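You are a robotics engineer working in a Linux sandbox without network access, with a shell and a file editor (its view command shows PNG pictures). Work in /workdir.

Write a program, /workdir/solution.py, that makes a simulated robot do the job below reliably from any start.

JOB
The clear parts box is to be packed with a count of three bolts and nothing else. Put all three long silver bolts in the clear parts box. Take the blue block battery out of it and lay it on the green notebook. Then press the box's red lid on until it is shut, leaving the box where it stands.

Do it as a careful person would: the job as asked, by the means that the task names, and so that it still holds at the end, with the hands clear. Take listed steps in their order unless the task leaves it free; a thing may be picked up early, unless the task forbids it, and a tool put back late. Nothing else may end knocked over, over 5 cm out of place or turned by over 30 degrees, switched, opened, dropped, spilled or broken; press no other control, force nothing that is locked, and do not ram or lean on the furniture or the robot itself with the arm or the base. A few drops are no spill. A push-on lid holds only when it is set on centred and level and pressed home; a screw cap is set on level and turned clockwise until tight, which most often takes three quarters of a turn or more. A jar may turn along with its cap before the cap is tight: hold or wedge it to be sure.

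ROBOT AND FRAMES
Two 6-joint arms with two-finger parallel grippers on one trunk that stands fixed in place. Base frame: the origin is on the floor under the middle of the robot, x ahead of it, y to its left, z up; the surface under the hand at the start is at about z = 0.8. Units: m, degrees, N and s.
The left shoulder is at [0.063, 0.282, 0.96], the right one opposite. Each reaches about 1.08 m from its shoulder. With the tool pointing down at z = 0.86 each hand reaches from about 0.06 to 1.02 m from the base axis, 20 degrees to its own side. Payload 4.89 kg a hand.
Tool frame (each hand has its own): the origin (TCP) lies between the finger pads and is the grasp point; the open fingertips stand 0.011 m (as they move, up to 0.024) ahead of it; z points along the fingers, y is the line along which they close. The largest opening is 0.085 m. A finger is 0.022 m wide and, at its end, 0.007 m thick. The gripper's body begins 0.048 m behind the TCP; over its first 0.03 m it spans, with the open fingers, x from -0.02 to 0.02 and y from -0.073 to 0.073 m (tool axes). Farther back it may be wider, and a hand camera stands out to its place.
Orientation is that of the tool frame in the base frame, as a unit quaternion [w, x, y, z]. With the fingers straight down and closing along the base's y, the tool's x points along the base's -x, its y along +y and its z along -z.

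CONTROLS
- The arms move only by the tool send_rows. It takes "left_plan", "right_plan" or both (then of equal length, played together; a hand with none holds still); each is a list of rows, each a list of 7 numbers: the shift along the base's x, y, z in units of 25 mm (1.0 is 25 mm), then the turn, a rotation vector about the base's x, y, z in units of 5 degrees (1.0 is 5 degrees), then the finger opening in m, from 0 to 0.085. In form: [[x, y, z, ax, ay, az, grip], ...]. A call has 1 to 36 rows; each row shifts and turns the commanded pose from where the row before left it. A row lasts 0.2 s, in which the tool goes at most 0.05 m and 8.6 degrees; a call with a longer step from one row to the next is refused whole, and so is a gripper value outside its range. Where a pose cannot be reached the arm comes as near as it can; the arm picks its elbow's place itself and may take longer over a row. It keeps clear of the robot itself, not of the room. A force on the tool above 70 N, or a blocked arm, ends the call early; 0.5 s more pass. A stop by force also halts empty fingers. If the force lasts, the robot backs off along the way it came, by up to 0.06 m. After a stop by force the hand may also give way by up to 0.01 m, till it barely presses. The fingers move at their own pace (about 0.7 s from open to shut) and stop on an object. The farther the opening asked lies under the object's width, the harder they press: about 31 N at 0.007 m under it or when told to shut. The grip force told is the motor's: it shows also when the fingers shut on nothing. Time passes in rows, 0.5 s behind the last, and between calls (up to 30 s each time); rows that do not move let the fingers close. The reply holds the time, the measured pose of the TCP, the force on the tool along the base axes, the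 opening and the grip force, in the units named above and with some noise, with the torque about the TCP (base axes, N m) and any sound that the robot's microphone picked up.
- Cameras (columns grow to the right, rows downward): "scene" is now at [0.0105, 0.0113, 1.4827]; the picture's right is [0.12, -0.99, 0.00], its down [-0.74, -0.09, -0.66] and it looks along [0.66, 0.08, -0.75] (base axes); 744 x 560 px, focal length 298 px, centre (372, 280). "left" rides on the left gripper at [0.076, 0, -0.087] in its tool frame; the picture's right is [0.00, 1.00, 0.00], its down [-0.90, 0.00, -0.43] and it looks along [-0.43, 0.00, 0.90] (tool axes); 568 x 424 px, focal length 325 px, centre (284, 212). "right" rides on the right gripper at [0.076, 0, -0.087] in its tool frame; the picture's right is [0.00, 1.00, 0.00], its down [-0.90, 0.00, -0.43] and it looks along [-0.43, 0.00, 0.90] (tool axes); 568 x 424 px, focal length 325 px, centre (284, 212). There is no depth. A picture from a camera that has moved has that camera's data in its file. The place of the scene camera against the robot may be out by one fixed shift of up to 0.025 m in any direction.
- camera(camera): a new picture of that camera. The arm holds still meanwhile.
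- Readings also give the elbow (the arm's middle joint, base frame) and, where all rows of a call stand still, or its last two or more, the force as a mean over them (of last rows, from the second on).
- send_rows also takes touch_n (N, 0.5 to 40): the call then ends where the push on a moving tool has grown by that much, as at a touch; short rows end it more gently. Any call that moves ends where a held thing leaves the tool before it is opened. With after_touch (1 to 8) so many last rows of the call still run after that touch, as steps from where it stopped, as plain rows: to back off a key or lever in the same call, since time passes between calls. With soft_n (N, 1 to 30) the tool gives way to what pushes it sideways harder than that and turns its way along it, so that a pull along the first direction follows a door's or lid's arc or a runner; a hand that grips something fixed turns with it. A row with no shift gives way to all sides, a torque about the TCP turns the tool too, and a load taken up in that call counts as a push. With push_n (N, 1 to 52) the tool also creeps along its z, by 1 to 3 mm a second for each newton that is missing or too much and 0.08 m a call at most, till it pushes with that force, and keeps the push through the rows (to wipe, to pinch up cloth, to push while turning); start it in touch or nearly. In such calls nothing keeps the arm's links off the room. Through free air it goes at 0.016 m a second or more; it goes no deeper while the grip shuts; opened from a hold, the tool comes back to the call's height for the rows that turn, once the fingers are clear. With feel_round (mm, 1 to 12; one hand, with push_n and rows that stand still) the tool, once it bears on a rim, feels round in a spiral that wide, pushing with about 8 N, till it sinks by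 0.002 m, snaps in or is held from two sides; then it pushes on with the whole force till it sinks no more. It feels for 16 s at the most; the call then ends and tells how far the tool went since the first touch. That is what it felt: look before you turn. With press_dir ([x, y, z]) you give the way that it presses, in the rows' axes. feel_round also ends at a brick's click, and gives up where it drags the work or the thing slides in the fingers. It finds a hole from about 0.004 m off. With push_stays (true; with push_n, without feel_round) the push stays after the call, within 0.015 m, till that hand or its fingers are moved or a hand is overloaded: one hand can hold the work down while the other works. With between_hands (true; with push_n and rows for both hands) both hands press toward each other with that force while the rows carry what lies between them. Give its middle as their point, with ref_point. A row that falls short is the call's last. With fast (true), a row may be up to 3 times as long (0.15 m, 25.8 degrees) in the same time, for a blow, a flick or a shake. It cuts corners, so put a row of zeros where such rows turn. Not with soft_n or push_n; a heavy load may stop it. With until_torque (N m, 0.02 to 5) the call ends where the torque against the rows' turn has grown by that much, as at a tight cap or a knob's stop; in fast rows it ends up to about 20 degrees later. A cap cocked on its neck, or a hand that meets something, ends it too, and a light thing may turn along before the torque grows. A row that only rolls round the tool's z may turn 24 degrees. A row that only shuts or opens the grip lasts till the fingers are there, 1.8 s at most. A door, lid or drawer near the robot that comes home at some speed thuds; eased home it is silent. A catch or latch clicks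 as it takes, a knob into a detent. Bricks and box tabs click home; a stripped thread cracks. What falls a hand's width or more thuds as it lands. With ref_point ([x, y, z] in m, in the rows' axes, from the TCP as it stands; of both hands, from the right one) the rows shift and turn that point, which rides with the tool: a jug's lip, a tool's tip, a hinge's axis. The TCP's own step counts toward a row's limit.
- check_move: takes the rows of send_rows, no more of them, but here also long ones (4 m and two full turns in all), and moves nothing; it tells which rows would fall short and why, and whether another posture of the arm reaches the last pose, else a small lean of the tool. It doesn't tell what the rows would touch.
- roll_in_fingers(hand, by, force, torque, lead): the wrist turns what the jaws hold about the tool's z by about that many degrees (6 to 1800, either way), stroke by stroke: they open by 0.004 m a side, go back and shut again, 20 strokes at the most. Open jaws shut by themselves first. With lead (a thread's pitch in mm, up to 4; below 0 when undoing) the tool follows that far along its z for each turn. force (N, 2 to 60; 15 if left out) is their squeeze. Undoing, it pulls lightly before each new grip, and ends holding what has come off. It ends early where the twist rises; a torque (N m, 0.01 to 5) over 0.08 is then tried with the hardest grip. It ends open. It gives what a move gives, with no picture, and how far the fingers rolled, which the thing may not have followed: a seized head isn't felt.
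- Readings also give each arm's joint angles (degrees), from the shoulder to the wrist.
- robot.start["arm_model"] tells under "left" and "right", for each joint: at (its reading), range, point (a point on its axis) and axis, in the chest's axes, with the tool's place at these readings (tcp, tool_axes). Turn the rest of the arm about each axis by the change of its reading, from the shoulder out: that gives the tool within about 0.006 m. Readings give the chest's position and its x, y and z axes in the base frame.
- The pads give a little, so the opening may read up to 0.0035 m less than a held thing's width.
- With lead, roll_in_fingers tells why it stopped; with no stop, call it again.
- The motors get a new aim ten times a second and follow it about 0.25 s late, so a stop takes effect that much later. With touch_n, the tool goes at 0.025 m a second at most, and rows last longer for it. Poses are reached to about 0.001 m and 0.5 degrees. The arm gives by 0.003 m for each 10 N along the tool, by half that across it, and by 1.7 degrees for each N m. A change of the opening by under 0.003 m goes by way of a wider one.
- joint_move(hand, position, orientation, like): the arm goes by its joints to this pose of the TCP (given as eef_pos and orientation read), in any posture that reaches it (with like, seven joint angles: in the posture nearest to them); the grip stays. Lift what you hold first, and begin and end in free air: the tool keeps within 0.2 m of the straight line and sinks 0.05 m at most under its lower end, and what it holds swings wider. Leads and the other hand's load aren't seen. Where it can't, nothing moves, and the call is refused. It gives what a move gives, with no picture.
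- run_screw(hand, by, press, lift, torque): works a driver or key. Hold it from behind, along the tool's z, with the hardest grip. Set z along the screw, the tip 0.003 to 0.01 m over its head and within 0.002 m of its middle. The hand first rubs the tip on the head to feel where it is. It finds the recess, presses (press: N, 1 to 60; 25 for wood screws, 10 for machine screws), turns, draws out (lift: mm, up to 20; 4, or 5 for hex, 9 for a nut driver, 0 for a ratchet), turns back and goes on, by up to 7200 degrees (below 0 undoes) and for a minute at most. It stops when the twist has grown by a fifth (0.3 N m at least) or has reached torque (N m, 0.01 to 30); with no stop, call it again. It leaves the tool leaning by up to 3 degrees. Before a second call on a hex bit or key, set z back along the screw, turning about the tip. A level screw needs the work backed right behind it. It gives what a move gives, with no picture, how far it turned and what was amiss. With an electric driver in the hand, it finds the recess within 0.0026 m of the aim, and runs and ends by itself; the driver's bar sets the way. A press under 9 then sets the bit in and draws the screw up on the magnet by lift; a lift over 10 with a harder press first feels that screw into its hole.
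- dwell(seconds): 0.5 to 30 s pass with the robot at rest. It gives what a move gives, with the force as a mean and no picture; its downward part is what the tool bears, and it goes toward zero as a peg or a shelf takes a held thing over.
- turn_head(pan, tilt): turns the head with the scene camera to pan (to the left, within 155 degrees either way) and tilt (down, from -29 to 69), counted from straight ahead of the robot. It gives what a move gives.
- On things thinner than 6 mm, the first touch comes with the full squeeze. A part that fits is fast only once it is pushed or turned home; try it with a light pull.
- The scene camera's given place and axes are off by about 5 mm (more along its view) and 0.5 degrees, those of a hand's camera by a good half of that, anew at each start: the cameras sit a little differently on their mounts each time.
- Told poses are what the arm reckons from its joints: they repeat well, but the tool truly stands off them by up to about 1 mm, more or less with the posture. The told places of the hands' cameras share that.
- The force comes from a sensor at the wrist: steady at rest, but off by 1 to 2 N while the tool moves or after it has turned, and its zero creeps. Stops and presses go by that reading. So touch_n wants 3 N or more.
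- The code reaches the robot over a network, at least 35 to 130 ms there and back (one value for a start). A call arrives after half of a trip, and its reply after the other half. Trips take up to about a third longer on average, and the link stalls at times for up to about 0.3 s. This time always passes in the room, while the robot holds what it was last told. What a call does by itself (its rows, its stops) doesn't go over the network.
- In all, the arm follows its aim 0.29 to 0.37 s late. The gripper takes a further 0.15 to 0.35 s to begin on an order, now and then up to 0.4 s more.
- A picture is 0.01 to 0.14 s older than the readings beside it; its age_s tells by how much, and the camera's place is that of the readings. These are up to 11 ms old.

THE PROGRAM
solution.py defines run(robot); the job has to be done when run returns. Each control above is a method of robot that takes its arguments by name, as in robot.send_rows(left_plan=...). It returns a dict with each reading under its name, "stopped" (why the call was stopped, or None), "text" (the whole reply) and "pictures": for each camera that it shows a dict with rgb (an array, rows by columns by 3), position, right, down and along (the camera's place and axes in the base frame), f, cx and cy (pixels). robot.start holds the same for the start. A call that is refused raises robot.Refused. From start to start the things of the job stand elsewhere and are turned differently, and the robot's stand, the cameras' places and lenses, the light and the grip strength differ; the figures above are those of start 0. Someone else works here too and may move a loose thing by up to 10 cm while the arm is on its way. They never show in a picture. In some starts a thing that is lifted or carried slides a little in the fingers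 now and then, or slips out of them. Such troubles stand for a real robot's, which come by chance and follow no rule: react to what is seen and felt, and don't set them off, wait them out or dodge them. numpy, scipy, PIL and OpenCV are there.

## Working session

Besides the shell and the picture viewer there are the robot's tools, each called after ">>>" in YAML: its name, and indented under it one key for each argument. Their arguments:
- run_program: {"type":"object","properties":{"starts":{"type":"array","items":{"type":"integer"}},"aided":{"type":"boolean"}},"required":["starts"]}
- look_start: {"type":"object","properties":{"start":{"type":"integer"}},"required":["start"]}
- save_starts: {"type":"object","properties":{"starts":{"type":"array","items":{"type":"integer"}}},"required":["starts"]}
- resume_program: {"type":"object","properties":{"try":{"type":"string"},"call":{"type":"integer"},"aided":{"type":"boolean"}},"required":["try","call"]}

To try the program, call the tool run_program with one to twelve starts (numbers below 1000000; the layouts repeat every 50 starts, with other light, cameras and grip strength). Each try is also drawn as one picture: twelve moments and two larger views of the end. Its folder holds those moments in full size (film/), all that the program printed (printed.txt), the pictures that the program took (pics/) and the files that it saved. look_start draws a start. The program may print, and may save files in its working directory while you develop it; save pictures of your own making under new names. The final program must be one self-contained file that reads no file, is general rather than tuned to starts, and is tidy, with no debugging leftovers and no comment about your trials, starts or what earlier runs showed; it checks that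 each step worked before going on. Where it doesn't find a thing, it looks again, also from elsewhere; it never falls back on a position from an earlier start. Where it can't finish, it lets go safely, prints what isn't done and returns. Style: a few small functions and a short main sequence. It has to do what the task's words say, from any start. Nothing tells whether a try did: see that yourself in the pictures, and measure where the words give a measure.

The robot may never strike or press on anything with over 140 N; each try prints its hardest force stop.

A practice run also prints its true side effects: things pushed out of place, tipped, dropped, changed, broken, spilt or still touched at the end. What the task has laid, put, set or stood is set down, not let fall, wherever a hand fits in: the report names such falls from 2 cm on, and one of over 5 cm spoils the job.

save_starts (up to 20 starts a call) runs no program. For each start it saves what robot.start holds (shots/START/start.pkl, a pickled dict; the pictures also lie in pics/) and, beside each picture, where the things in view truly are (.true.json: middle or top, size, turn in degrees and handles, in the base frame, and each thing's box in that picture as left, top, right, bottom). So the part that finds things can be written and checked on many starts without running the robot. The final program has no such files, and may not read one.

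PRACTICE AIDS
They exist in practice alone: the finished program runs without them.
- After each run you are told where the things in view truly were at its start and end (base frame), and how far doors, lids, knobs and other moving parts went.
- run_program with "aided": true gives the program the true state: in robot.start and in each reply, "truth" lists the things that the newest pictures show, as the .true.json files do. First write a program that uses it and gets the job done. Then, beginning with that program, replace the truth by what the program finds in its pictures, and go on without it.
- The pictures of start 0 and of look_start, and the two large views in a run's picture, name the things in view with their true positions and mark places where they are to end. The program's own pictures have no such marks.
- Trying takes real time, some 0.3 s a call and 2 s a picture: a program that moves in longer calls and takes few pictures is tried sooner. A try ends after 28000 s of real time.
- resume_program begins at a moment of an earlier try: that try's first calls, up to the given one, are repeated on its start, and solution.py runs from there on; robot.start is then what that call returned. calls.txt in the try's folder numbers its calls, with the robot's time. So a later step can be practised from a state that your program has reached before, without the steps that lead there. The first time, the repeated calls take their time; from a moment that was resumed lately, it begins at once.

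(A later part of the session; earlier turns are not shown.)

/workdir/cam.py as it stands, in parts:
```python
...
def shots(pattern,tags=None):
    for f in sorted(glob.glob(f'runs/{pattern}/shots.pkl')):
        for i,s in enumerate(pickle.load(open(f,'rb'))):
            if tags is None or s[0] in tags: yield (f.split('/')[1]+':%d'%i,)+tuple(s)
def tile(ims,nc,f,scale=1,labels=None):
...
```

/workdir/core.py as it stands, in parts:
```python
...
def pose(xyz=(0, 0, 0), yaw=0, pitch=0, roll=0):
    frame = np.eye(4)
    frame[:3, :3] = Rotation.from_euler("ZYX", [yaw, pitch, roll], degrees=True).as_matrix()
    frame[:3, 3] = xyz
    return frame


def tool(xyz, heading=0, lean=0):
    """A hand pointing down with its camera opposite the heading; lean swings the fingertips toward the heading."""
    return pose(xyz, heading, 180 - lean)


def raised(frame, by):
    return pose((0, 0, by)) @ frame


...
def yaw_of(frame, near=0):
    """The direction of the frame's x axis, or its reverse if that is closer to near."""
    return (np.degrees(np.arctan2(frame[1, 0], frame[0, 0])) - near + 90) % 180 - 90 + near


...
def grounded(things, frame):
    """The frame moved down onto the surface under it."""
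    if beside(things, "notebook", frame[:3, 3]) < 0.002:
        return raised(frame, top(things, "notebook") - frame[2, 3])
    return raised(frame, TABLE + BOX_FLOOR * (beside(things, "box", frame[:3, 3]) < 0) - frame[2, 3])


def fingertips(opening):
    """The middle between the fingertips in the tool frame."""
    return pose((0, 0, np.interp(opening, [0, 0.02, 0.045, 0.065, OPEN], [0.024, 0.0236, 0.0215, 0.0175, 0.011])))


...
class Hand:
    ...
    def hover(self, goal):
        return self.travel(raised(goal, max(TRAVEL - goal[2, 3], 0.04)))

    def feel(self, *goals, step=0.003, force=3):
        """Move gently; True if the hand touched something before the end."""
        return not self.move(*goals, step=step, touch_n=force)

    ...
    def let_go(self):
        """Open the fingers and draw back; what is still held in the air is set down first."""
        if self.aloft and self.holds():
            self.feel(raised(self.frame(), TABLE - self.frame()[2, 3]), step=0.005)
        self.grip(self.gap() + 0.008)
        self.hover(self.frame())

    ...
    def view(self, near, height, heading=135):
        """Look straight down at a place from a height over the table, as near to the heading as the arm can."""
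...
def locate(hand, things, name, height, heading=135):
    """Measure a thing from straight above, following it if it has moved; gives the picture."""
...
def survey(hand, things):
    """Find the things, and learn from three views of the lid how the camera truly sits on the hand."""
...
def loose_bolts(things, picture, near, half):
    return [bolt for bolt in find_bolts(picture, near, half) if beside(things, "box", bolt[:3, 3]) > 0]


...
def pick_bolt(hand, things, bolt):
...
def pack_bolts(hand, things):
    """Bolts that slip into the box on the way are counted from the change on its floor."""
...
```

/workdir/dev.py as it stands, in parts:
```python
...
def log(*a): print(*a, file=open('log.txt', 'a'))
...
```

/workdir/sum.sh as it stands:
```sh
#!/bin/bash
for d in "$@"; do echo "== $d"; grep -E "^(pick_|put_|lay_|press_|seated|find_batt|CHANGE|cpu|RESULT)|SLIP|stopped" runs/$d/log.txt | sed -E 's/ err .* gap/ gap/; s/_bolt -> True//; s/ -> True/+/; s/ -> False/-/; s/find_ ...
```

>>> run_program:
  starts: [12,13,14,15,16,17,18]
  aided: true

```text
start 12: the program ran to its end; ended at 177 s after 118 calls; force stops 0; side effects: none; picture: runs/021_start12/film.png
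truly, at the start (base frame, m): long bolt middle [0.749, -0.08, 0.817], turned -140.0 degrees; clear parts box middle [0.94, 0.12, 0.83], turned -135.0 degrees; long bolt middle [0.698, -0.018, 0.817], turned -140.0 degrees; block battery middle [0.916, 0.096, 0.828], turned -135.0 degrees; notebook middle [0.763, -0.016, 0.806], turned -50.0 degrees; hand brush middle [0.533, -0.169, 0.818], turned -132.0 degrees; lid middle [0.654, -0.216, 0.818], turned -135.0 degrees; pliers middle [0.709, -0.327, 0.808], turned -143.0 degrees
truly, at the end (base frame, m): long bolt middle [0.747, -0.078, 0.816], turned -141.0 degrees; clear parts box middle [0.941, 0.12, 0.83], turned -135.0 degrees; long bolt middle [0.825, -0.015, 0.816], turned -141.0 degrees; long bolt middle [0.697, -0.017, 0.816], turned -141.0 degrees; block battery middle [0.78, -0.011, 0.822], turned 10.0 degrees; notebook middle [0.763, -0.016, 0.806], turned -50.0 degrees; lid middle [0.941, 0.12, 0.859], turned -135.0 degrees; cross screwdriver middle [0.859, -0.18, 0.815], turned -131.0 degrees; spare servo middle [0.997, -0.085, 0.821], turned -150.0 degrees; hand brush middle [0.533, -0.169, 0.818], turned -132.0 degrees; pliers middle [0.709, -0.327, 0.808], turned -143.0 degrees; spare servo middle [1.075, -0.085, 0.821], turned -110.0 degrees; burnt out servo middle [1.05, -0.166, 0.82], turned -127.0 degrees; black fan lead middle [0.872, -0.369, 0.802]
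truly, parts that move: top tool cabinet drawer slides from 0 (shut) to 315 (open) mm: 0 at the start, 0 to 0 on the way, 0 at the end; fan rotor turns from 0 (shut) to 360 (open) degrees: 0 at the start, 0 to 0 on the way, 0 at the end; second tool cabinet drawer slides from 0 (shut) to 315 (open) mm: 0 at the start, 0 to 0 on the way, 0 at the end

start 13: the program ran to its end; ended at 176 s after 106 calls; force stops 0; side effects: none; picture: runs/021_start13/film.png
truly, at the start (base frame, m): long bolt middle [0.777, -0.04, 0.817], turned -46.0 degrees; clear parts box middle [0.87, 0.12, 0.83], turned -135.0 degrees; long bolt middle [0.708, 0.032, 0.817], turned -46.0 degrees; long bolt middle [0.72, -0.096, 0.817], turned -46.0 degrees; block battery middle [0.845, 0.096, 0.828], turned -135.0 degrees; notebook middle [0.713, -0.031, 0.806], turned 44.0 degrees; pliers middle [0.638, -0.327, 0.808], turned -143.0 degrees; lid middle [0.583, -0.216, 0.818], turned -135.0 degrees; black fan lead middle [0.801, -0.369, 0.802]; insulating tape middle [0.644, -0.502, 0.809], turned -135.0 degrees; cross screwdriver middle [0.788, -0.18, 0.815], turned -131.0 degrees; hand brush middle [0.462, -0.169, 0.818], turned -132.0 degrees; fan rotor middle [0.912, -0.459, 0.848], turned to 0.0 degrees (shut 0.0, open 360.0); black banana plug middle [0.916, -0.259, 0.804], turned -135.0 degrees; test fan middle [0.912, -0.459, 0.844], turned -135.0 degrees; red fan lead middle [0.934, -0.348, 0.802]
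truly, at the end (base frame, m): long bolt middle [0.776, -0.041, 0.816], turned -46.0 degrees; clear parts box middle [0.869, 0.122, 0.83], turned -135.0 degrees; long bolt middle [0.706, 0.03, 0.816], turned -46.0 degrees; long bolt middle [0.719, -0.097, 0.816], turned -46.0 degrees; block battery middle [0.72, -0.027, 0.822], turned 10.0 degrees; notebook middle [0.713, -0.031, 0.806], turned 44.0 degrees; lid middle [0.869, 0.122, 0.859], turned -135.0 degrees; cross screwdriver middle [0.788, -0.18, 0.815], turned -131.0 degrees; spare servo middle [0.926, -0.085, 0.821], turned -150.0 degrees; hex key middle [0.979, 0.018, 0.802], turned -125.0 degrees; hand brush middle [0.462, -0.169, 0.818], turned -132.0 degrees; pliers middle [0.638, -0.327, 0.808], turned -143.0 degrees; spare servo middle [1.004, -0.085, 0.821], turned -110.0 degrees; burnt out servo middle [0.979, -0.166, 0.82], turned -127.0 degrees; insulating tape middle [0.644, -0.502, 0.809], turned -135.0 degrees; black fan lead middle [0.801, -0.369, 0.802]
truly, parts that move: fan rotor turns from 0 (shut) to 360 (open) degrees: 0 at the start, 0 to 0 on the way, 0 at the end; top tool cabinet drawer slides from 0 (shut) to 315 (open) mm: 0 at the start, 0 to 0 on the way, 0 at the end; second tool cabinet drawer slides from 0 (shut) to 315 (open) mm: 0 at the start, 0 to 0 on the way, 0 at the end

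start 14: the program ran to its end; ended at 173 s after 104 calls; force stops 0; side effects: none; picture: runs/021_start14/film.png
truly, at the start (base frame, m): long bolt middle [0.755, 0.004, 0.817], turned -45.0 degrees; clear parts box middle [0.905, 0.156, 0.83], turned -135.0 degrees; long bolt middle [0.685, 0.075, 0.817], turned -45.0 degrees; long bolt middle [0.698, -0.052, 0.817], turned -45.0 degrees; block battery middle [0.88, 0.131, 0.828], turned -135.0 degrees; notebook middle [0.69, 0.013, 0.806], turned 45.0 degrees; hand brush middle [0.498, -0.133, 0.818], turned -132.0 degrees; lid middle [0.619, -0.18, 0.818], turned -135.0 degrees; pliers middle [0.673, -0.291, 0.808], turned -143.0 degrees
truly, at the end (base frame, m): long bolt middle [0.753, 0.003, 0.816], turned -46.0 degrees; clear parts box middle [0.905, 0.156, 0.83], turned -135.0 degrees; long bolt middle [0.683, 0.074, 0.816], turned -46.0 degrees; long bolt middle [0.696, -0.053, 0.816], turned -46.0 degrees; block battery middle [0.7, 0.026, 0.822], turned 10.0 degrees; notebook middle [0.69, 0.013, 0.806], turned 45.0 degrees; lid middle [0.905, 0.156, 0.859], turned -135.0 degrees; cross screwdriver middle [0.824, -0.145, 0.815], turned -131.0 degrees; hand brush middle [0.498, -0.133, 0.818], turned -132.0 degrees; spare servo middle [0.962, -0.049, 0.821], turned -150.0 degrees; pliers middle [0.673, -0.291, 0.808], turned -143.0 degrees; spare servo middle [1.039, -0.049, 0.821], turned -110.0 degrees; insulating tape middle [0.679, -0.467, 0.809], turned -135.0 degrees; burnt out servo middle [1.015, -0.131, 0.82], turned -127.0 degrees
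truly, parts that move: fan rotor turns from 0 (shut) to 360 (open) degrees: 0 at the start, 0 to 0 on the way, 0 at the end; top tool cabinet drawer slides from 0 (shut) to 315 (open) mm: 0 at the start, 0 to 0 on the way, 0 at the end; second tool cabinet drawer slides from 0 (shut) to 315 (open) mm: 0 at the start, 0 to 0 on the way, 0 at the end

start 15: the program ran to its end; ended at 185 s after 118 calls; force stops 0; side effects: none; picture: runs/021_start15/film.png
truly, at the start (base frame, m): long bolt middle [0.815, 0.082, 0.817], turned -36.0 degrees; clear parts box middle [0.94, 0.191, 0.83], turned -135.0 degrees; long bolt middle [0.734, 0.141, 0.817], turned -36.0 degrees; long bolt middle [0.768, 0.017, 0.817], turned -36.0 degrees; block battery middle [0.916, 0.166, 0.828], turned -135.0 degrees; notebook middle [0.75, 0.08, 0.806], turned 54.0 degrees; hand brush middle [0.533, -0.098, 0.818], turned -132.0 degrees; lid middle [0.654, -0.145, 0.818], turned -135.0 degrees; pliers middle [0.709, -0.256, 0.808], turned -143.0 degrees; cross screwdriver middle [0.859, -0.109, 0.815], turned -131.0 degrees
truly, at the end (base frame, m): long bolt middle [0.808, 0.09, 0.816], turned -36.0 degrees; clear parts box middle [0.941, 0.19, 0.83], turned -136.0 degrees; long bolt middle [0.727, 0.148, 0.816], turned -36.0 degrees; long bolt middle [0.762, 0.025, 0.816], turned -36.0 degrees; block battery middle [0.746, 0.106, 0.822], turned 10.0 degrees; notebook middle [0.745, 0.088, 0.806], turned 54.0 degrees; lid middle [0.941, 0.19, 0.859], turned -136.0 degrees; cross screwdriver middle [0.859, -0.109, 0.815], turned -131.0 degrees; spare servo middle [0.997, -0.014, 0.821], turned -150.0 degrees; hand brush middle [0.533, -0.098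, 0.818], turned -132.0 degrees; hex key middle [1.05, 0.089, 0.802], turned -125.0 degrees; pliers middle [0.709, -0.256, 0.808], turned -143.0 degrees; spare servo middle [1.075, -0.014, 0.821], turned -110.0 degrees; burnt out servo middle [1.05, -0.095, 0.82], turned -127.0 degrees
truly, parts that move: top tool cabinet drawer slides from 0 (shut) to 315 (open) mm: 0 at the start, 0 to 0 on the way, 0 at the end; fan rotor turns from 0 (shut) to 360 (open) degrees: 0 at the start, 0 to 0 on the way, 0 at the end; second tool cabinet drawer slides from 0 (shut) to 315 (open) mm: 0 at the start, 0 to 0 on the way, 0 at the end; board socket slides from 0 (shut) to 0 (open) mm: -0 at the start, -0 to -0 on the way, -0 at the end

start 16: the program ran to its end; ended at 175 s after 104 calls; force stops 0; side effects: none; picture: runs/021_start16/film.png
truly, at the start (base frame, m): long bolt middle [0.679, -0.012, 0.817], turned 134.0 degrees; clear parts box middle [0.905, 0.156, 0.83], turned -135.0 degrees; long bolt middle [0.748, -0.083, 0.817], turned 134.0 degrees; long bolt middle [0.736, 0.044, 0.817], turned 134.0 degrees; block battery middle [0.88, 0.131, 0.828], turned -135.0 degrees; notebook middle [0.743, -0.021, 0.806], turned -136.0 degrees; pliers middle [0.673, -0.291, 0.808], turned -143.0 degrees; lid middle [0.619, -0.18, 0.818], turned -135.0 degrees; insulating tape middle [0.679, -0.467, 0.809], turned -135.0 degrees; hand brush middle [0.498, -0.133, 0.818], turned -132.0 degrees; black fan lead middle [0.836, -0.333, 0.802]; cross screwdriver middle [0.824, -0.145, 0.815], turned -131.0 degrees; fan rotor middle [0.948, -0.424, 0.848], turned to 0.0 degrees (shut 0.0, open 360.0)
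truly, at the end (base frame, m): long bolt middle [0.68, -0.01, 0.816], turned 134.0 degrees; clear parts box middle [0.906, 0.155, 0.83], turned -135.0 degrees; long bolt middle [0.75, -0.082, 0.816], turned 134.0 degrees; long bolt middle [0.737, 0.046, 0.816], turned 134.0 degrees; block battery middle [0.747, -0.028, 0.822], turned 9.0 degrees; notebook middle [0.743, -0.021, 0.806], turned -136.0 degrees; cross screwdriver middle [0.824, -0.145, 0.815], turned -131.0 degrees; lid middle [0.906, 0.155, 0.859], turned 45.0 degrees; spare servo middle [0.962, -0.049, 0.821], turned -150.0 degrees; hand brush middle [0.498, -0.133, 0.818], turned -132.0 degrees; pliers middle [0.673, -0.291, 0.808], turned -143.0 degrees; hex key middle [1.015, 0.053, 0.802], turned -125.0 degrees; burnt out servo middle [1.015, -0.131, 0.82], turned -127.0 degrees; black fan lead middle [0.836, -0.333, 0.802]; insulating tape middle [0.679, -0.467, 0.809], turned -135.0 degrees
truly, parts that move: fan rotor turns from 0 (shut) to 360 (open) degrees: 0 at the start, 0 to 0 on the way, 0 at the end; top tool cabinet drawer slides from 0 (shut) to 315 (open) mm: 0 at the start, 0 to 0 on the way, 0 at the end; second tool cabinet drawer slides from 0 (shut) to 315 (open) mm: 0 at the start, 0 to 0 on the way, 0 at the end; board socket slides from 0 (shut) to 0 (open) mm: -0 at the start, -0 to -0 on the way, -0 at the end

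start 17: the program ran to its end; ended at 175 s after 113 calls; force stops 0; side effects: none; picture: runs/021_start17/film.png
truly, at the start (base frame, m): long bolt middle [0.765, 0.11, 0.817], turned -32.0 degrees; clear parts box middle [0.905, 0.226, 0.83], turned -135.0 degrees; long bolt middle [0.68, 0.163, 0.817], turned -32.0 degrees; long bolt middle [0.722, 0.042, 0.817], turned -32.0 degrees; block battery middle [0.88, 0.202, 0.828], turned -135.0 degrees; notebook middle [0.7, 0.103, 0.806], turned 58.0 degrees; hand brush middle [0.498, -0.063, 0.818], turned -132.0 degrees; lid middle [0.619, -0.11, 0.818], turned -135.0 degrees; pliers middle [0.673, -0.221, 0.808], turned -143.0 degrees
truly, at the end (base frame, m): long bolt middle [0.764, 0.108, 0.816], turned -32.0 degrees; clear parts box middle [0.906, 0.227, 0.83], turned -135.0 degrees; long bolt middle [0.679, 0.161, 0.816], turned -32.0 degrees; long bolt middle [0.721, 0.04, 0.816], turned -32.0 degrees; block battery middle [0.723, 0.118, 0.822], turned 9.0 degrees; notebook middle [0.7, 0.103, 0.806], turned 58.0 degrees; lid middle [0.906, 0.227, 0.859], turned -135.0 degrees; cross screwdriver middle [0.824, -0.074, 0.815], turned -131.0 degrees; spare servo middle [0.962, 0.021, 0.821], turned -150.0 degrees; hex key middle [1.015, 0.124, 0.802], turned -125.0 degrees; hand brush middle [0.498, -0.063, 0.818], turned -132.0 degrees; pliers middle [0.673, -0.221, 0.808], turned -143.0 degrees; spare servo middle [1.039, 0.021, 0.821], turned -110.0 degrees; burnt out servo middle [1.015, -0.06, 0.82], turned -127.0 degrees
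truly, parts that move: fan rotor turns from 0 (shut) to 360 (open) degrees: 0 at the start, 0 to 0 on the way, 0 at the end; top tool cabinet drawer slides from 0 (shut) to 315 (open) mm: 0 at the start, 0 to 0 on the way, 0 at the end; second tool cabinet drawer slides from 0 (shut) to 315 (open) mm: 0 at the start, 0 to 0 on the way, 0 at the end; board socket slides from 0 (shut) to 0 (open) mm: -0 at the start, -0 to -0 on the way, -0 at the end

start 18: the program ran to its end; ended at 137 s after 88 calls; force stops 0; side effects: none; picture: runs/021_start18/film.png
truly, at the start (base frame, m): long bolt middle [0.677, 0.109, 0.817], turned 137.0 degrees; clear parts box middle [0.905, 0.226, 0.83], turned -135.0 degrees; long bolt middle [0.749, 0.04, 0.817], turned 137.0 degrees; long bolt middle [0.732, 0.167, 0.817], turned 137.0 degrees; block battery middle [0.88, 0.202, 0.828], turned -135.0 degrees; notebook middle [0.742, 0.103, 0.806], turned -133.0 degrees; lid middle [0.619, -0.109, 0.818], turned -135.0 degrees; hand brush middle [0.498, -0.062, 0.818], turned -132.0 degrees; pliers middle [0.674, -0.221, 0.808], turned -143.0 degrees; cross screwdriver middle [0.824, -0.074, 0.815], turned -131.0 degrees; insulating tape middle [0.679, -0.396, 0.809], turned -135.0 degrees; black fan lead middle [0.836, -0.263, 0.802]
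truly, at the end (base frame, m): long bolt middle [0.675, 0.108, 0.816], turned 137.0 degrees; clear parts box middle [0.905, 0.227, 0.83], turned -135.0 degrees; long bolt middle [0.748, 0.039, 0.816], turned 137.0 degrees; long bolt middle [0.731, 0.166, 0.816], turned 137.0 degrees; block battery middle [0.76, 0.11, 0.822], turned 10.0 degrees; notebook middle [0.742, 0.103, 0.806], turned -133.0 degrees; lid middle [0.905, 0.227, 0.859], turned -135.0 degrees; cross screwdriver middle [0.824, -0.074, 0.815], turned -131.0 degrees; spare servo middle [0.962, 0.021, 0.821], turned -150.0 degrees; hex key middle [1.015, 0.124, 0.802], turned -125.0 degrees; spare servo middle [1.039, 0.021, 0.821], turned -110.0 degrees; hand brush middle [0.498, -0.062, 0.818], turned -132.0 degrees; burnt out servo middle [1.015, -0.06, 0.82], turned -127.0 degrees; pliers middle [0.674, -0.221, 0.808], turned -143.0 degrees; black banana plug middle [0.952, -0.153, 0.804], turned -135.0 degrees; black fan lead middle [0.836, -0.263, 0.802]
truly, parts that move: fan rotor turns from 0 (shut) to 360 (open) degrees: 0 at the start, 0 to 0 on the way, 0 at the end; top tool cabinet drawer slides from 0 (shut) to 315 (open) mm: 0 at the start, 0 to 0 on the way, 0 at the end; second tool cabinet drawer slides from 0 (shut) to 315 (open) mm: 0 at the start, 0 to 0 on the way, 0 at the end
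```

```bash
cd /workdir && ./sum.sh 021_start{12,13,14,15,16,17,18}; for s in 12 13 14 15 16 17 18; do grep -A22 "RESULT dropped" runs/021_start$s/log.txt | grep -E "TRUE lid|fit lid" | head -3 | tr -s ' ' | tr '\n' ';'; echo; done
```

```text
== 021_start12
standing;lay_battery+;flat;pick_lid+;RESULT dropped (-0.33, -0.015, 0.095);z806.6-;pick_lid+;z842.9+;z841.5+;press_lid+;z840.6+;flat;cpu 10 shots 24;
== 021_start13
standing;lay_battery+;flat;pick_lid+;RESULT dropped (-0.26, 0, 0.095);z807.3-;pick_lid+;z842.4+;z841.7+;press_lid+;z840.3+;flat;cpu 9 shots 22;
== 021_start14
standing;lay_battery+;flat;pick_lid+;RESULT dropped (-0.19, 0, 0.095);z811.0-;pick_lid+;z844.0+;z842.1+;press_lid+;z840.1+;flat;cpu 9 shots 21;
== 021_start15
standing;lay_battery+;flat;pick_lid+;RESULT dropped (-0.13, 0, 0.093);z833.4-;pick_lid+;  t112 move <778.7 30.8 891.3> SLIP ;z833.4-;pick_lid+;z841.3+;z841.4+;press_lid+;z840.1+;flat;cpu 9 shots 23;
== 021_start16
standing;lay_battery+;flat;pick_lid+;RESULT dropped (-0.07, 0, 0.092);z838.3-;pick_lid+;z843.0+;z842.4+;press_lid+;z841.1+;flat;cpu 9 shots 21;
== 021_start17
standing;lay_battery+;flat;pick_lid+;RESULT dropped (-0.02, 0, 0.09);z850.6-;pick_lid+;z842.2+;z841.8+;press_lid+;z840.0+;flat;cpu 10 shots 24;
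== 021_start18
standing;lay_battery+;flat;pick_lid+;RESULT dropped (0, 0, 0.09);z841.6+;press_lid+;z840.4+;flat;cpu 9 shots 18;
 TRUE lid [0.715, -0.123, 0.825] -134.0 4;fit lid -> [1 <716.3 -122.5 806.6|45.9 -3.9 -0.7>];fit lid -> [1 <716.2 -122.9 806.6|45.9 -3.9 -0.7>];
 TRUE lid [0.68, -0.07, 0.826] -129.0 5;fit lid -> [1 <680.9 -68.9 807.3|51.4 -4.4 -2.2>];fit lid -> [1 <681.2 -69.1 807.4|51.5 -4.4 -2.2>];
 TRUE lid [0.776, 0.01, 0.829] -122.0 10;fit lid -> [1 <772.6 10.6 811.0|57.8 4.8 9.4>];fit lid -> [1 <772.1 10.6 811.1|57.8 4.8 9.4>];
 TRUE lid [0.848, 0.097, 0.852] -136.0 14;fit lid -> [1 <850.8 101.2 833.4|44.3 -13.8 0.2>];fit lid -> [1 <850.4 100.7 833.2|44.3 -13.8 0.2>];
 TRUE lid [0.842, 0.096, 0.855] -136.0 27;fit lid -> [0.8708 <849.0 102.4 838.3|44.7 -26.4 -0.0>];fit lid -> [0.7071 <849.4 102.3 838.4|-135.5 26.4 -0.1>];
 TRUE lid [0.885, 0.212, 0.869] -132.0 11;fit lid -> [1 <888.3 212.7 850.6|47.7 -8.8 -7.7>];fit lid -> [1 <888.1 211.4 850.6|47.8 -8.8 -7.7>];
 TRUE lid [0.905, 0.226, 0.861] -135.0 0;fit lid -> [1 <905.3 226.4 841.6|45.0 0.1 -0.1>]; TRUE lid [0.905, 0.227, 0.859] -135.0 0;
```

```bash
cd /workdir && grep -l "0.8793 0.1641\|0.942  0.1389\|0.9762 0.1665" runs/*/*.txt; grep -h -A5 "0.942  0.1389\|0.9762 0.1665" runs/*/*.txt | cut -c1-120 | head -14
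cat > e.py <<'E'


def stage(hand, things, spots):
    pic = locate(hand, things, "notebook", 0.34, 110)
    bolts = loose_bolts(things, pic, things["notebook"], 0.16)
    for bolt, (goal, drop) in zip(bolts, spots):
        c = loose_bolts(things, hand.view(bolt, 0.22, 110), bolt, 0.03)
        if c and pick_bolt(hand, things, grounded(things, c[0])):
            g = tool(goal[:3, 3], yaw_of(goal, 60)) @ inv(fingertips(0))
            hand.hover(g); hand.feel(raised(g, drop), step=0.005)
        hand.let_go()
    log('RESULT staged')


def experiment(robot):
    hand, things = Hand(robot, "left"), {}
    survey(hand, things)
    locate(hand, things, "box", 0.3); locate(hand, things, "notebook", 0.34, 110)
    B, L = things["box"], things["lid"]
    N = pose(things["notebook"][:3, 3], yaw_of(things["notebook"] @ pose(yaw=90), 45) if abs(yaw_of(things["notebook"], 45) - 45) > 45 else yaw_of(things["notebook"], 45))
    a, b = (0.105, 0.075) if abs(yaw_of(things["notebook"], 45) - 45) > 45 else (0.075, 0.105)
    CASES = [[(B @ pose((-0.088, 0, 0), 90), 0.06), (N @ pose((0, -b - 0.008, 0)), 0.014), (B @ pose((-0.03, 0.08, 0), 20), 0.002)],
             [(N @ pose((a + 0.005, 0, 0), 10), 0.016), (N @ pose((0.0, 0.0, 0), 20), 0.014), (N @ pose((0, 0, 0), 80), 0.022)],
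             [(L @ pose((0.02, 0, 0), 30), 0.028), (B @ pose((-0.03, -0.052, 0), 0), 0.06), (N @ pose((-a - 0.015, 0.04, 0), 70), 0.014)],
             [(B @ pose((-0.083, 0.01, 0), 50), 0.088), (B @ pose((-0.04, 0.0, 0), 70), 0.088), (B @ pose((-0.10, -0.02, 0), 20), 0.088)]]
    stage(hand, things, CASES[[round(robot.start['left_eef_pos'][0], 4) == s for s in KEYS].index(True)])
    try:
        pack_bolts(hand, things)
    except Trouble as t: log('RESULT trouble', t)
    hand.let_go()
KEYS = [0.5063, 0.5287, 0.5174, 0.5702, 0.5151, 0.4948, 0.6082]
E
cat core.py dev.py e.py > solution.py
```

```text
runs/009_start1/log.txt
runs/009_start2/log.txt
[0.942  0.1389 0.9064] F [0.4, 0.9, 1.0] T [-0.13, 0.13, -0.06] gap 0.0 stopped in row 8 (left hand): the held thing lef
MOVED long bolt [0.829, 0.037, 0.816] 135.0 90 b2 42.1
HELD b2 [  33. -151.   86.] 135.0 90 0.0
LOST
[0.7506 0.0153 0.9674] F [-0.1, -0.9, -1.1] T [0.07, 0.03, 0.06] gap 0.0851  
[0.8299 0.0364 0.88  ] F [0.2, 0.2, -0.1] T [-0.03, 0.05, 0.0] gap 0.0605  
--
[0.9762 0.1665 0.9061] F [0.0, 1.4, -0.1] T [-0.26, 0.06, -0.05] gap 0.0 stopped in row 8 (left hand): the held thing le
MOVED long bolt [0.87, 0.045, 0.803] 162.0 30 b2 79.0
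HELD b2 [19. 24. 98.] 138.0 90 0.0
LOST
[0.7515 0.0169 0.9689] F [-0.8, -1.4, -1.3] T [0.15, -0.08, 0.07] gap 0.0851  
[0.8701 0.0449 0.8799] F [-0.5, -0.5, -0.9] T [0.04, -0.05, 0.05] gap 0.0605  
```

>>> run_program:
  starts: [12,13,14,15]
  aided: true

```text
start 12: the program ran to its end; ended at 741 s after 553 calls; force stops 0; side effects: none; picture: runs/022_start12/film.png
truly, at the start (base frame, m): long bolt middle [0.749, -0.08, 0.817], turned -140.0 degrees; clear parts box middle [0.94, 0.12, 0.83], turned -135.0 degrees; long bolt middle [0.698, -0.018, 0.817], turned -140.0 degrees; block battery middle [0.916, 0.096, 0.828], turned -135.0 degrees; notebook middle [0.763, -0.016, 0.806], turned -50.0 degrees; hand brush middle [0.533, -0.169, 0.818], turned -132.0 degrees; lid middle [0.654, -0.216, 0.818], turned -135.0 degrees; pliers middle [0.709, -0.327, 0.808], turned -143.0 degrees
truly, at the end (base frame, m): long bolt middle [0.958, 0.147, 0.806], turned 128.0 degrees; clear parts box middle [0.948, 0.122, 0.83], turned -135.0 degrees; long bolt middle [0.946, 0.134, 0.807], turned -55.0 degrees; long bolt middle [0.821, -0.086, 0.802], turned -131.0 degrees; block battery middle [0.924, 0.097, 0.828], turned -135.0 degrees; notebook middle [0.791, -0.002, 0.806], turned -45.0 degrees; spare servo middle [0.997, -0.085, 0.821], turned -150.0 degrees; hex key middle [1.05, 0.018, 0.802], turned -125.0 degrees; wire offcut middle [1.06, -0.02, 0.801], turned -55.0 degrees; spare servo middle [1.075, -0.085, 0.821], turned -110.0 degrees; cross screwdriver middle [0.859, -0.18, 0.815], turned -131.0 degrees; burnt out servo middle [1.05, -0.166, 0.82], turned -127.0 degrees; breadboard middle [1.21, -0.067, 0.804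], turned -129.0 degrees; controller board middle [1.227, -0.001, 0.807], turned -133.0 degrees; lid middle [0.654, -0.216, 0.818], turned -135.0 degrees; red fan lead middle [1.004, -0.348, 0.802]
truly, parts that move: top tool cabinet drawer slides from 0 (shut) to 315 (open) mm: 0 at the start, 0 to 0 on the way, 0 at the end; upper arm link turns from 15 (shut) to 165 (open) degrees: 42.8 at the start, 42.8 to 42.8 on the way, 42.8 at the end

start 13: the program ran to its end; ended at 513 s after 411 calls; force stops 0; side effects: none; picture: runs/022_start13/film.png
truly, at the start (base frame, m): long bolt middle [0.777, -0.04, 0.817], turned -46.0 degrees; clear parts box middle [0.87, 0.12, 0.83], turned -135.0 degrees; long bolt middle [0.708, 0.032, 0.817], turned -46.0 degrees; long bolt middle [0.72, -0.096, 0.817], turned -46.0 degrees; block battery middle [0.845, 0.096, 0.828], turned -135.0 degrees; notebook middle [0.713, -0.031, 0.806], turned 44.0 degrees; pliers middle [0.638, -0.327, 0.808], turned -143.0 degrees; lid middle [0.583, -0.216, 0.818], turned -135.0 degrees; black fan lead middle [0.801, -0.369, 0.802]; insulating tape middle [0.644, -0.502, 0.809], turned -135.0 degrees; cross screwdriver middle [0.788, -0.18, 0.815], turned -131.0 degrees; hand brush middle [0.462, -0.169, 0.818], turned -132.0 degrees; fan rotor middle [0.912, -0.459, 0.848], turned to 0.0 degrees (shut 0.0, open 360.0); black banana plug middle [0.916, -0.259, 0.804], turned -135.0 degrees; test fan middle [0.912, -0.459, 0.844], turned -135.0 degrees; red fan lead middle [0.934, -0.348, 0.802]
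truly, at the end (base frame, m): long bolt middle [0.757, 0.008, 0.816], turned -50.0 degrees; clear parts box middle [0.87, 0.12, 0.83], turned -135.0 degrees; long bolt middle [0.871, 0.123, 0.806], turned -61.0 degrees; long bolt middle [0.791, 0.03, 0.81], turned -129.0 degrees; block battery middle [0.845, 0.096, 0.828], turned -135.0 degrees; notebook middle [0.713, -0.031, 0.806], turned 44.0 degrees; hex key middle [0.979, 0.018, 0.802], turned -125.0 degrees; spare servo middle [0.926, -0.085, 0.821], turned -150.0 degrees; spare servo middle [1.004, -0.085, 0.821], turned -110.0 degrees; cross screwdriver middle [0.788, -0.18, 0.815], turned -131.0 degrees; burnt out servo middle [0.979, -0.166, 0.82], turned -127.0 degrees; controller board middle [1.156, -0.001, 0.807], turned -133.0 degrees; breadboard middle [1.14, -0.067, 0.804], turned -129.0 degrees; insulating tape middle [0.644, -0.502, 0.809], turned -135.0 degrees
truly, parts that move: fan rotor turns from 0 (shut) to 360 (open) degrees: 0 at the start, 0 to 0 on the way, 0 at the end; top tool cabinet drawer slides from 0 (shut) to 315 (open) mm: 0 at the start, 0 to 0 on the way, 0 at the end

start 14: the program ran to its end; ended at 718 s after 584 calls; force stops 0; side effects: none; picture: runs/022_start14/film.png
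truly, at the start (base frame, m): long bolt middle [0.755, 0.004, 0.817], turned -45.0 degrees; clear parts box middle [0.905, 0.156, 0.83], turned -135.0 degrees; long bolt middle [0.685, 0.075, 0.817], turned -45.0 degrees; long bolt middle [0.698, -0.052, 0.817], turned -45.0 degrees; block battery middle [0.88, 0.131, 0.828], turned -135.0 degrees; notebook middle [0.69, 0.013, 0.806], turned 45.0 degrees; hand brush middle [0.498, -0.133, 0.818], turned -132.0 degrees; lid middle [0.619, -0.18, 0.818], turned -135.0 degrees; pliers middle [0.673, -0.291, 0.808], turned -143.0 degrees
truly, at the end (base frame, m): long bolt middle [0.976, 0.105, 0.802], turned -107.0 degrees; clear parts box middle [0.905, 0.156, 0.83], turned -135.0 degrees; long bolt middle [0.911, 0.164, 0.807], turned -51.0 degrees; long bolt middle [0.638, -0.165, 0.826], turned -102.0 degrees; block battery middle [0.88, 0.131, 0.828], turned -135.0 degrees; notebook middle [0.69, 0.013, 0.806], turned 45.0 degrees; hex key middle [1.015, 0.053, 0.802], turned -125.0 degrees; spare servo middle [0.962, -0.049, 0.821], turned -150.0 degrees; spare servo middle [1.039, -0.049, 0.821], turned -110.0 degrees; cross screwdriver middle [0.824, -0.145, 0.815], turned -131.0 degrees; burnt out servo middle [1.015, -0.131, 0.82], turned -127.0 degrees; controller board middle [1.191, 0.034, 0.807], turned -133.0 degrees; breadboard middle [1.175, -0.031, 0.804], turned -129.0 degrees; insulating tape middle [0.679, -0.467, 0.809], turned -135.0 degrees
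truly, parts that move: fan rotor turns from 0 (shut) to 360 (open) degrees: 0 at the start, 0 to 0 on the way, 0 at the end; top tool cabinet drawer slides from 0 (shut) to 315 (open) mm: 0 at the start, 0 to 0 on the way, 0 at the end; second tool cabinet drawer slides from 0 (shut) to 315 (open) mm: 0 at the start, 0 to 0 on the way, 0 at the end

start 15: the program ran to its end; ended at 283 s after 360 calls; force stops 0; side effects: none; picture: runs/022_start15/film.png
truly, at the start (base frame, m): long bolt middle [0.815, 0.082, 0.817], turned -36.0 degrees; clear parts box middle [0.94, 0.191, 0.83], turned -135.0 degrees; long bolt middle [0.734, 0.141, 0.817], turned -36.0 degrees; long bolt middle [0.768, 0.017, 0.817], turned -36.0 degrees; block battery middle [0.916, 0.166, 0.828], turned -135.0 degrees; notebook middle [0.75, 0.08, 0.806], turned 54.0 degrees; hand brush middle [0.533, -0.098, 0.818], turned -132.0 degrees; lid middle [0.654, -0.145, 0.818], turned -135.0 degrees; pliers middle [0.709, -0.256, 0.808], turned -143.0 degrees; cross screwdriver middle [0.859, -0.109, 0.815], turned -131.0 degrees
truly, at the end (base frame, m): clear parts box middle [0.94, 0.191, 0.83], turned -135.0 degrees; block battery middle [0.916, 0.166, 0.828], turned -135.0 degrees; notebook middle [0.796, 0.024, 0.806], turned 54.0 degrees; cross screwdriver middle [0.859, -0.109, 0.815], turned -131.0 degrees; lid middle [0.654, -0.145, 0.818], turned -135.0 degrees; pliers middle [0.709, -0.256, 0.808], turned -143.0 degrees; spare servo middle [0.997, -0.014, 0.821], turned -150.0 degrees; black fan lead middle [0.872, -0.298, 0.802]; black banana plug middle [0.987, -0.188, 0.804], turned -135.0 degrees; hand brush middle [0.533, -0.098,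 0.818], turned -132.0 degrees; burnt out servo middle [1.05, -0.095, 0.82], turned -127.0 degrees; spare servo middle [1.075, -0.014, 0.821], turned -110.0 degrees; red fan lead middle [1.004, -0.277, 0.802]; hex key middle [1.05, 0.089, 0.802], turned -125.0 degrees; insulating tape middle [0.714, -0.431, 0.809], turned -135.0 degrees; fan rotor middle [0.983, -0.389, 0.848], turned to 0.0 degrees (shut 0.0, open 360.0)
truly, parts that move: top tool cabinet drawer slides from 0 (shut) to 315 (open) mm: 0 at the start, 0 to 0 on the way, 0 at the end; fan rotor turns from 0 (shut) to 360 (open) degrees: 0 at the start, 0 to 0 on the way, 0 at the end
```

```bash
cd /workdir && ./sum.sh 022_start{12,13,14,15}
```

```text
== 022_start12
pick;pick;pick;RESULT staged;  t124 move <852.4 73.6 839.6> SLIP ;pick_bolt-;F0;pick;put;T243;pick;put;T228;  t242 move <819.3 -70.5 845.9> SLIP ;pick_bolt-;F0;  t274 move <813.4 -73.2 846.3> SLIP ;pick_bolt-;F0;  t304 move <812.5 -73.4 847.3> SLIP ;pick_bolt-;F3;  t341 move <812.3 -73.0 853.6> SLIP ;pick_bolt-;F2;  t371 move <813.7 -73.6 846.2> SLIP ;pick_bolt-;F1;  t401 move <812.7 -72.6 853.1> SLIP ;pick_bolt-;F0;  t431 move <812.6 -73.5 852.8> SLIP ;pick_bolt-;F7;  t462 move <812.6 -73.0 846.2> SLIP ;pick_bolt-;F0;  t493 move <811.3 -73.1 852.3> SLIP ;pick_bolt-;F4;  t523 move <812.5 -74.8 846.1> SLIP ;pick_bolt-;F0;  t553 move <812.1 -73.8 853.5> SLIP ;pick_bolt-;F5;  t583 move <812.7 -73.7 853.3> SLIP ;pick_bolt-;F1;  t614 move <813.6 -74.3 852.8> SLIP ;pick_bolt-;F6;pick_bolt-;F7;  t692 move <820.5 -75.3 844.5> SLIP ;pick_bolt-;F1;RESULT trouble a thing lies out of reach;cpu 48 shots 92;
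== 022_start13
pick;pick;pick_bolt-;RESULT staged;pick;put;T217;  t149 move <753.6 5.9 858.2> SLIP ;pick_bolt-;F2;  t168 move <754.0 5.2 860.7> SLIP ;pick_bolt-;F7;pick_bolt-;F1;  t209 move <755.0 5.0 859.8> SLIP ;pick_bolt-;F4;  t228 move <754.5 5.3 858.3> SLIP ;pick_bolt-;F0;  t246 move <754.8 6.1 860.2> SLIP ;pick_bolt-;F9;  t272 move <754.4 6.9 860.8> SLIP ;pick_bolt-;F14;  t291 move <755.1 6.7 858.4> SLIP ;pick_bolt-;F2;  t310 move <755.8 6.7 859.8> SLIP ;pick_bolt-;F15;pick_bolt-;F5;pick_bolt-;F6;  t369 move <756.5 6.4 869.4> SLIP ;pick_bolt-;F4;pick_bolt-;F1;  t407 move <755.6 7.8 858.1> SLIP ;pick_bolt-;F1;  t427 move <757.2 7.6 857.6> SLIP ;pick_bolt-;F4;  t447 move <757.1 8.2 861.1> SLIP ;pick_bolt-;F4;pick_bolt-;F6;  t486 move <758.8 8.8 858.3> SLIP ;pick_bolt-;F8;  t506 move <758.4 7.9 868.0> SLIP ;pick_bolt-;F1;RESULT trouble only 1 of the 3 bolts are in the box;cpu 31 shots 72;
== 022_start14
pick;pick;pick;RESULT staged;pick_bolt-;F0;pick_bolt-;F9;pick_bolt-;F1;pick_bolt-;F0;pick;put;T238;pick_bolt-;F2;pick_bolt-;F1;pick_bolt-;F2;pick_bolt-;F4;pick_bolt-;F1;pick_bolt-;F6;pick_bolt-;F4;pick_bolt-;F0;pick_bolt-;F8;pick_bolt-;F2;pick_bolt-;F1;pick_bolt-;F2;pick_bolt-;F20;pick_bolt-;F2;pick_bolt-;F2;RESULT trouble only 1 of the 3 bolts are in the box;cpu 91 shots 147;
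== 022_start15
pick_bolt-;pick;pick;RESULT staged;pick_bolt-;F0;pick;  t130 move <891.6 148.1 911.8> SLIP ;put_bolt-;F2;pick;put;T304;  t183 move <866.5 89.5 848.4> SLIP ;pick_bolt-;F0;pick;F3;pick;put;T252;RESULT trouble a thing lies out of reach;cpu 24 shots 45;
```

```bash
cd /workdir && f() { grep -E "choose|feel|grip 0.0000|SLIP|TRUE long|RESULT|^find_bolts -> \[<[^>]*>\]" | sed -E 's/ err .* gap/ gap/; s/ +/ /g; s/ 0.0 0.0>/>/' | cut -c1-110; }; echo 12; grep -B12 -m2 "SLIP" runs/022_start12/log.txt | f; echo 13; grep -B12 -m1 "SLIP" runs/022_start13/log.txt | f; echo 14; grep -B9 -m1 "pick_bolt -> False" runs/022_start14/log.txt | f; echo 15; sed -n '/t183/,$p' runs/022_start15/log.txt | grep -v feel | f | tail -9; grep -n "TRUE notebook" runs/022_start15/log.txt; grep -n -m1 "pick_bolt" runs/022_start15/log.txt
cat > t1.py <<'E'
from tv import *
ims=[];lab=[]
for s,k in ((12,-3),(13,-3),(14,-1),(15,-1)):
    S=list(shots(f'022_start{s}',['view<next_bolt'])); ims.append(S[k][2]['rgb'][:300,84:484]); lab.append(S[k][0])
tile(ims,2,'o.png',1.2,lab)
E
python3 t1.py
```

```text
12
find_bolts -> [<860.0 72.9 810.0|60.0>]
find_bolts -> [<859.3 75.7 810.0|60.0>]
choose_grip -> [<852.1 72.3 822.6|25.0 0.0 -0.0> 0.032]
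 t117 feel <852.1 72.8 830.1|25.1 -0.1 -0.2> gap 0.0319 F [-0. -0. 1.] TOUCH 
 grip 0.0000 -> 0.0 F [-0. -0. 2.] 
 t124 move <852.4 73.6 839.6|25.1 -0.1 -0.1> gap 0.0 F [1. 1. 0.] SLIP 
find_bolts -> [<816.5 -78.3 810.0|44.0>]
choose_grip -> [<818.0 -70.4 822.6|-101.0 -0.0 0.0> 0.032]
 t235 feel <818.6 -70.8 836.3|-100.9 -0.2 0.1> gap 0.0323 F [-1. 0. 1.] TOUCH 
 grip 0.0000 -> 0.0 F [ 0. -0. 1.] 
 t242 move <819.3 -70.5 845.9|-100.9 -0.2 0.1> gap 0.0 F [-0. 0. -0.] SLIP 
13
find_bolts -> [<753.7 7.3 810.0|132.0>]
find_bolts -> [<752.7 5.2 810.0|128.0>]
choose_grip -> [<752.7 5.2 836.6|128.0> 0.02]
 t141 feel <752.5 5.5 841.4|127.8 -0.2 0.4> gap 0.0205 F [-1. -0. -0.] 
 t142 feel <752.3 5.4 839.5|127.8 -0.2 0.4> gap 0.0205 F [ 0. -0. 1.] TOUCH 
 grip 0.0000 -> 0.0 F [-0. 0. 5.] 
 t149 move <753.6 5.9 858.2|127.8 -0.1 0.6> gap 0.0 F [ 1. -0. -2.] SLIP 
14
find_bolts -> [<586.3 -26.5 810.0|100.0>]
find_bolts -> [<584.0 -24.8 810.0|100.0>]
choose_grip -> [<584.0 -24.8 823.6|100.0> 0.02]
 t115 feel <584.8 -25.0 847.3|100.0 -0.2 -0.0> gap 0.0199 F [0. 0. 2.] TOUCH 
15
 TRUE long bolt [0.759, 0.087, 0.816] 141.0 30
find_bolts -> [<758.3 89.5 810.0|140.0>]
find_bolts -> [<759.2 87.5 810.0|140.0>]
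choose_grip -> [<759.2 87.5 836.6|140.0> 0.02]
 grip 0.0000 -> 0.0035 F [-0. 0. 1.] 
 TRUE long bolt [0.948, 0.203, 0.894] 133.0 53
 TRUE long bolt [0.95, 0.201, 0.807] 135.0 90
find_bolts -> [<916.4 -161.4 810.0|20.0>]
RESULT trouble a thing lies out of reach
8:      TRUE notebook [0.75, 0.08, 0.806] 54.0 0
173:      TRUE notebook [0.753, 0.078, 0.806] 54.0 0
197:      TRUE notebook [0.796, 0.023, 0.806] 54.0 0
220:      TRUE notebook [0.796, 0.024, 0.806] 54.0 0
39:pick_bolt -> False
```

View /workdir/o.png

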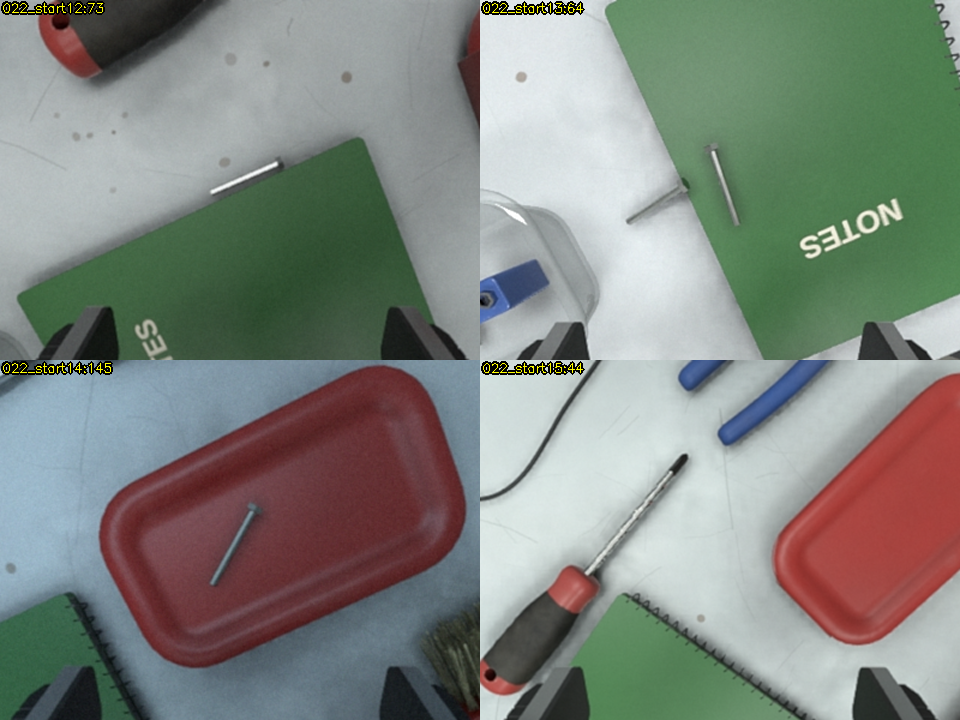

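```bash
cd /workdir && f() { grep -E "choose|feel|grip 0.0000|SLIP|TRUE long|RESULT|^find_bolts -> \[<" | sed -E 's/ err .* gap/ gap/; s/ +/ /g; s/ 0.0 0.0>/>/g; s/ 810.0//g; s/find_bolts//' | cut -c1-90; }; sed -n '/RESULT staged/,$p' runs/022_start14/log.txt | f | grep -v "^ ->" | head -14;  echo 15;  sed -n '/t183/,$p' runs/022_start15/log.txt | tail -12 | sed -E 's/ gap.*//' | cut -c1-120; grep "TRUE long" runs/022_start15/log.txt | awk '{print $4,$5,$6,$7}' | tr '\n' ';'
cat > t1.py <<'E'
from tv import *
ims=[];lab=[]
S=list(shots('022_start14',['view<next_bolt'])); ims.append(S[0][2]['rgb'][:300,84:484]); lab.append(S[0][0])
S=list(shots('022_start15')); 
for k in (-4,): ims.append(S[k][2]['rgb'][:300,84:484]); lab.append(S[k][0])
tile(ims,2,'o.png',1.2,lab)
E
python3 t1.py
```

```text
RESULT staged
 TRUE long bolt [0.585, -0.024, 0.803] -79.0 90
choose_grip -> [<584.0 -24.8 823.6|100.0> 0.02]
 t115 feel <584.8 -25.0 847.3|100.0 -0.2 -0.0> gap 0.0199 F [0. 0. 2.] TOUCH 
choose_grip -> [<583.7 -24.4 823.6|100.0> 0.02]
 t133 feel <584.0 -24.6 846.9|99.8 -0.2 -0.0> gap 0.0204 F [ 0. -0. 1.] TOUCH 
choose_grip -> [<582.9 -22.9 823.6|100.0> 0.02]
 t152 feel <583.8 -22.8 846.7|99.8 0.1 0.2> gap 0.0204 F [-0. 0. 1.] TOUCH 
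choose_grip -> [<583.6 -24.7 823.6|100.0> 0.02]
 t170 feel <584.0 -24.6 846.3|99.8 -0.0 0.2> gap 0.0204 F [ 0. -0. 2.] TOUCH 
choose_grip -> [<583.8 -24.5 823.6|100.0> 0.02]
 t187 feel <585.3 -24.4 830.4|100.2 0.1 0.2> gap 0.0199 F [-0. -0. 0.] 
 t189 feel <585.2 -24.5 824.4|100.2 0.4 0.1> gap 0.0199 F [ 0. -0. 1.] TOUCH 
 grip 0.0000 -> 0.0036 F [0. 0. 1.] 
15
find_bolts -> []
  look #42 view<views
find_bolts -> []
  t274 move <770.3 -81.1 966.6|90.2 -15.2 0.2> err [-0.1 -0.4  0.3]
  look #43 view<views
find_bolts -> [<916.4 -161.4 810.0|20.0 0.0 0.0>]
  look #44 view<next_bolt
find_bolts -> [<938.9 -159.5 810.0|172.0 0.0 0.0> <915.5 -161.8 810.0|20.0 0.0 0.0>]
RESULT trouble a thing lies out of reach
  grip 0.0933 -> 0.0853 F [-1. -0. -0.]  
  t283 move <770.6 -80.7 1006.2|90.2 -15.2 0.4> err [ 0.   0.  -0.3]
cpu 24 shots 45
[0.815, 0.082, 0.817] -36.0;[0.734, 0.141, 0.817] -36.0;[0.768, 0.017, 0.817] -36.0;[0.814, 0.08, 0.816] -36.0;[0.733, 0.139, 0.816] -36.0;[0.764, 0.013, 0.816] -37.0;[0.93, 0.147, 0.825] 94.0;[0.869, 0.095, 0.803] 141.0;[0.93, 0.147, 0.825] 95.0;[0.765, 0.014, 0.815] -43.0;[0.802, 0.061, 0.816] -12.0;[0.952, 0.204, 0.891] 134.0;[0.961, 0.208, 0.806] 126.0;[0.759, 0.087, 0.816] 141.0;[0.948, 0.203, 0.894] 133.0;[0.95, 0.201, 0.807] 135.0;
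```

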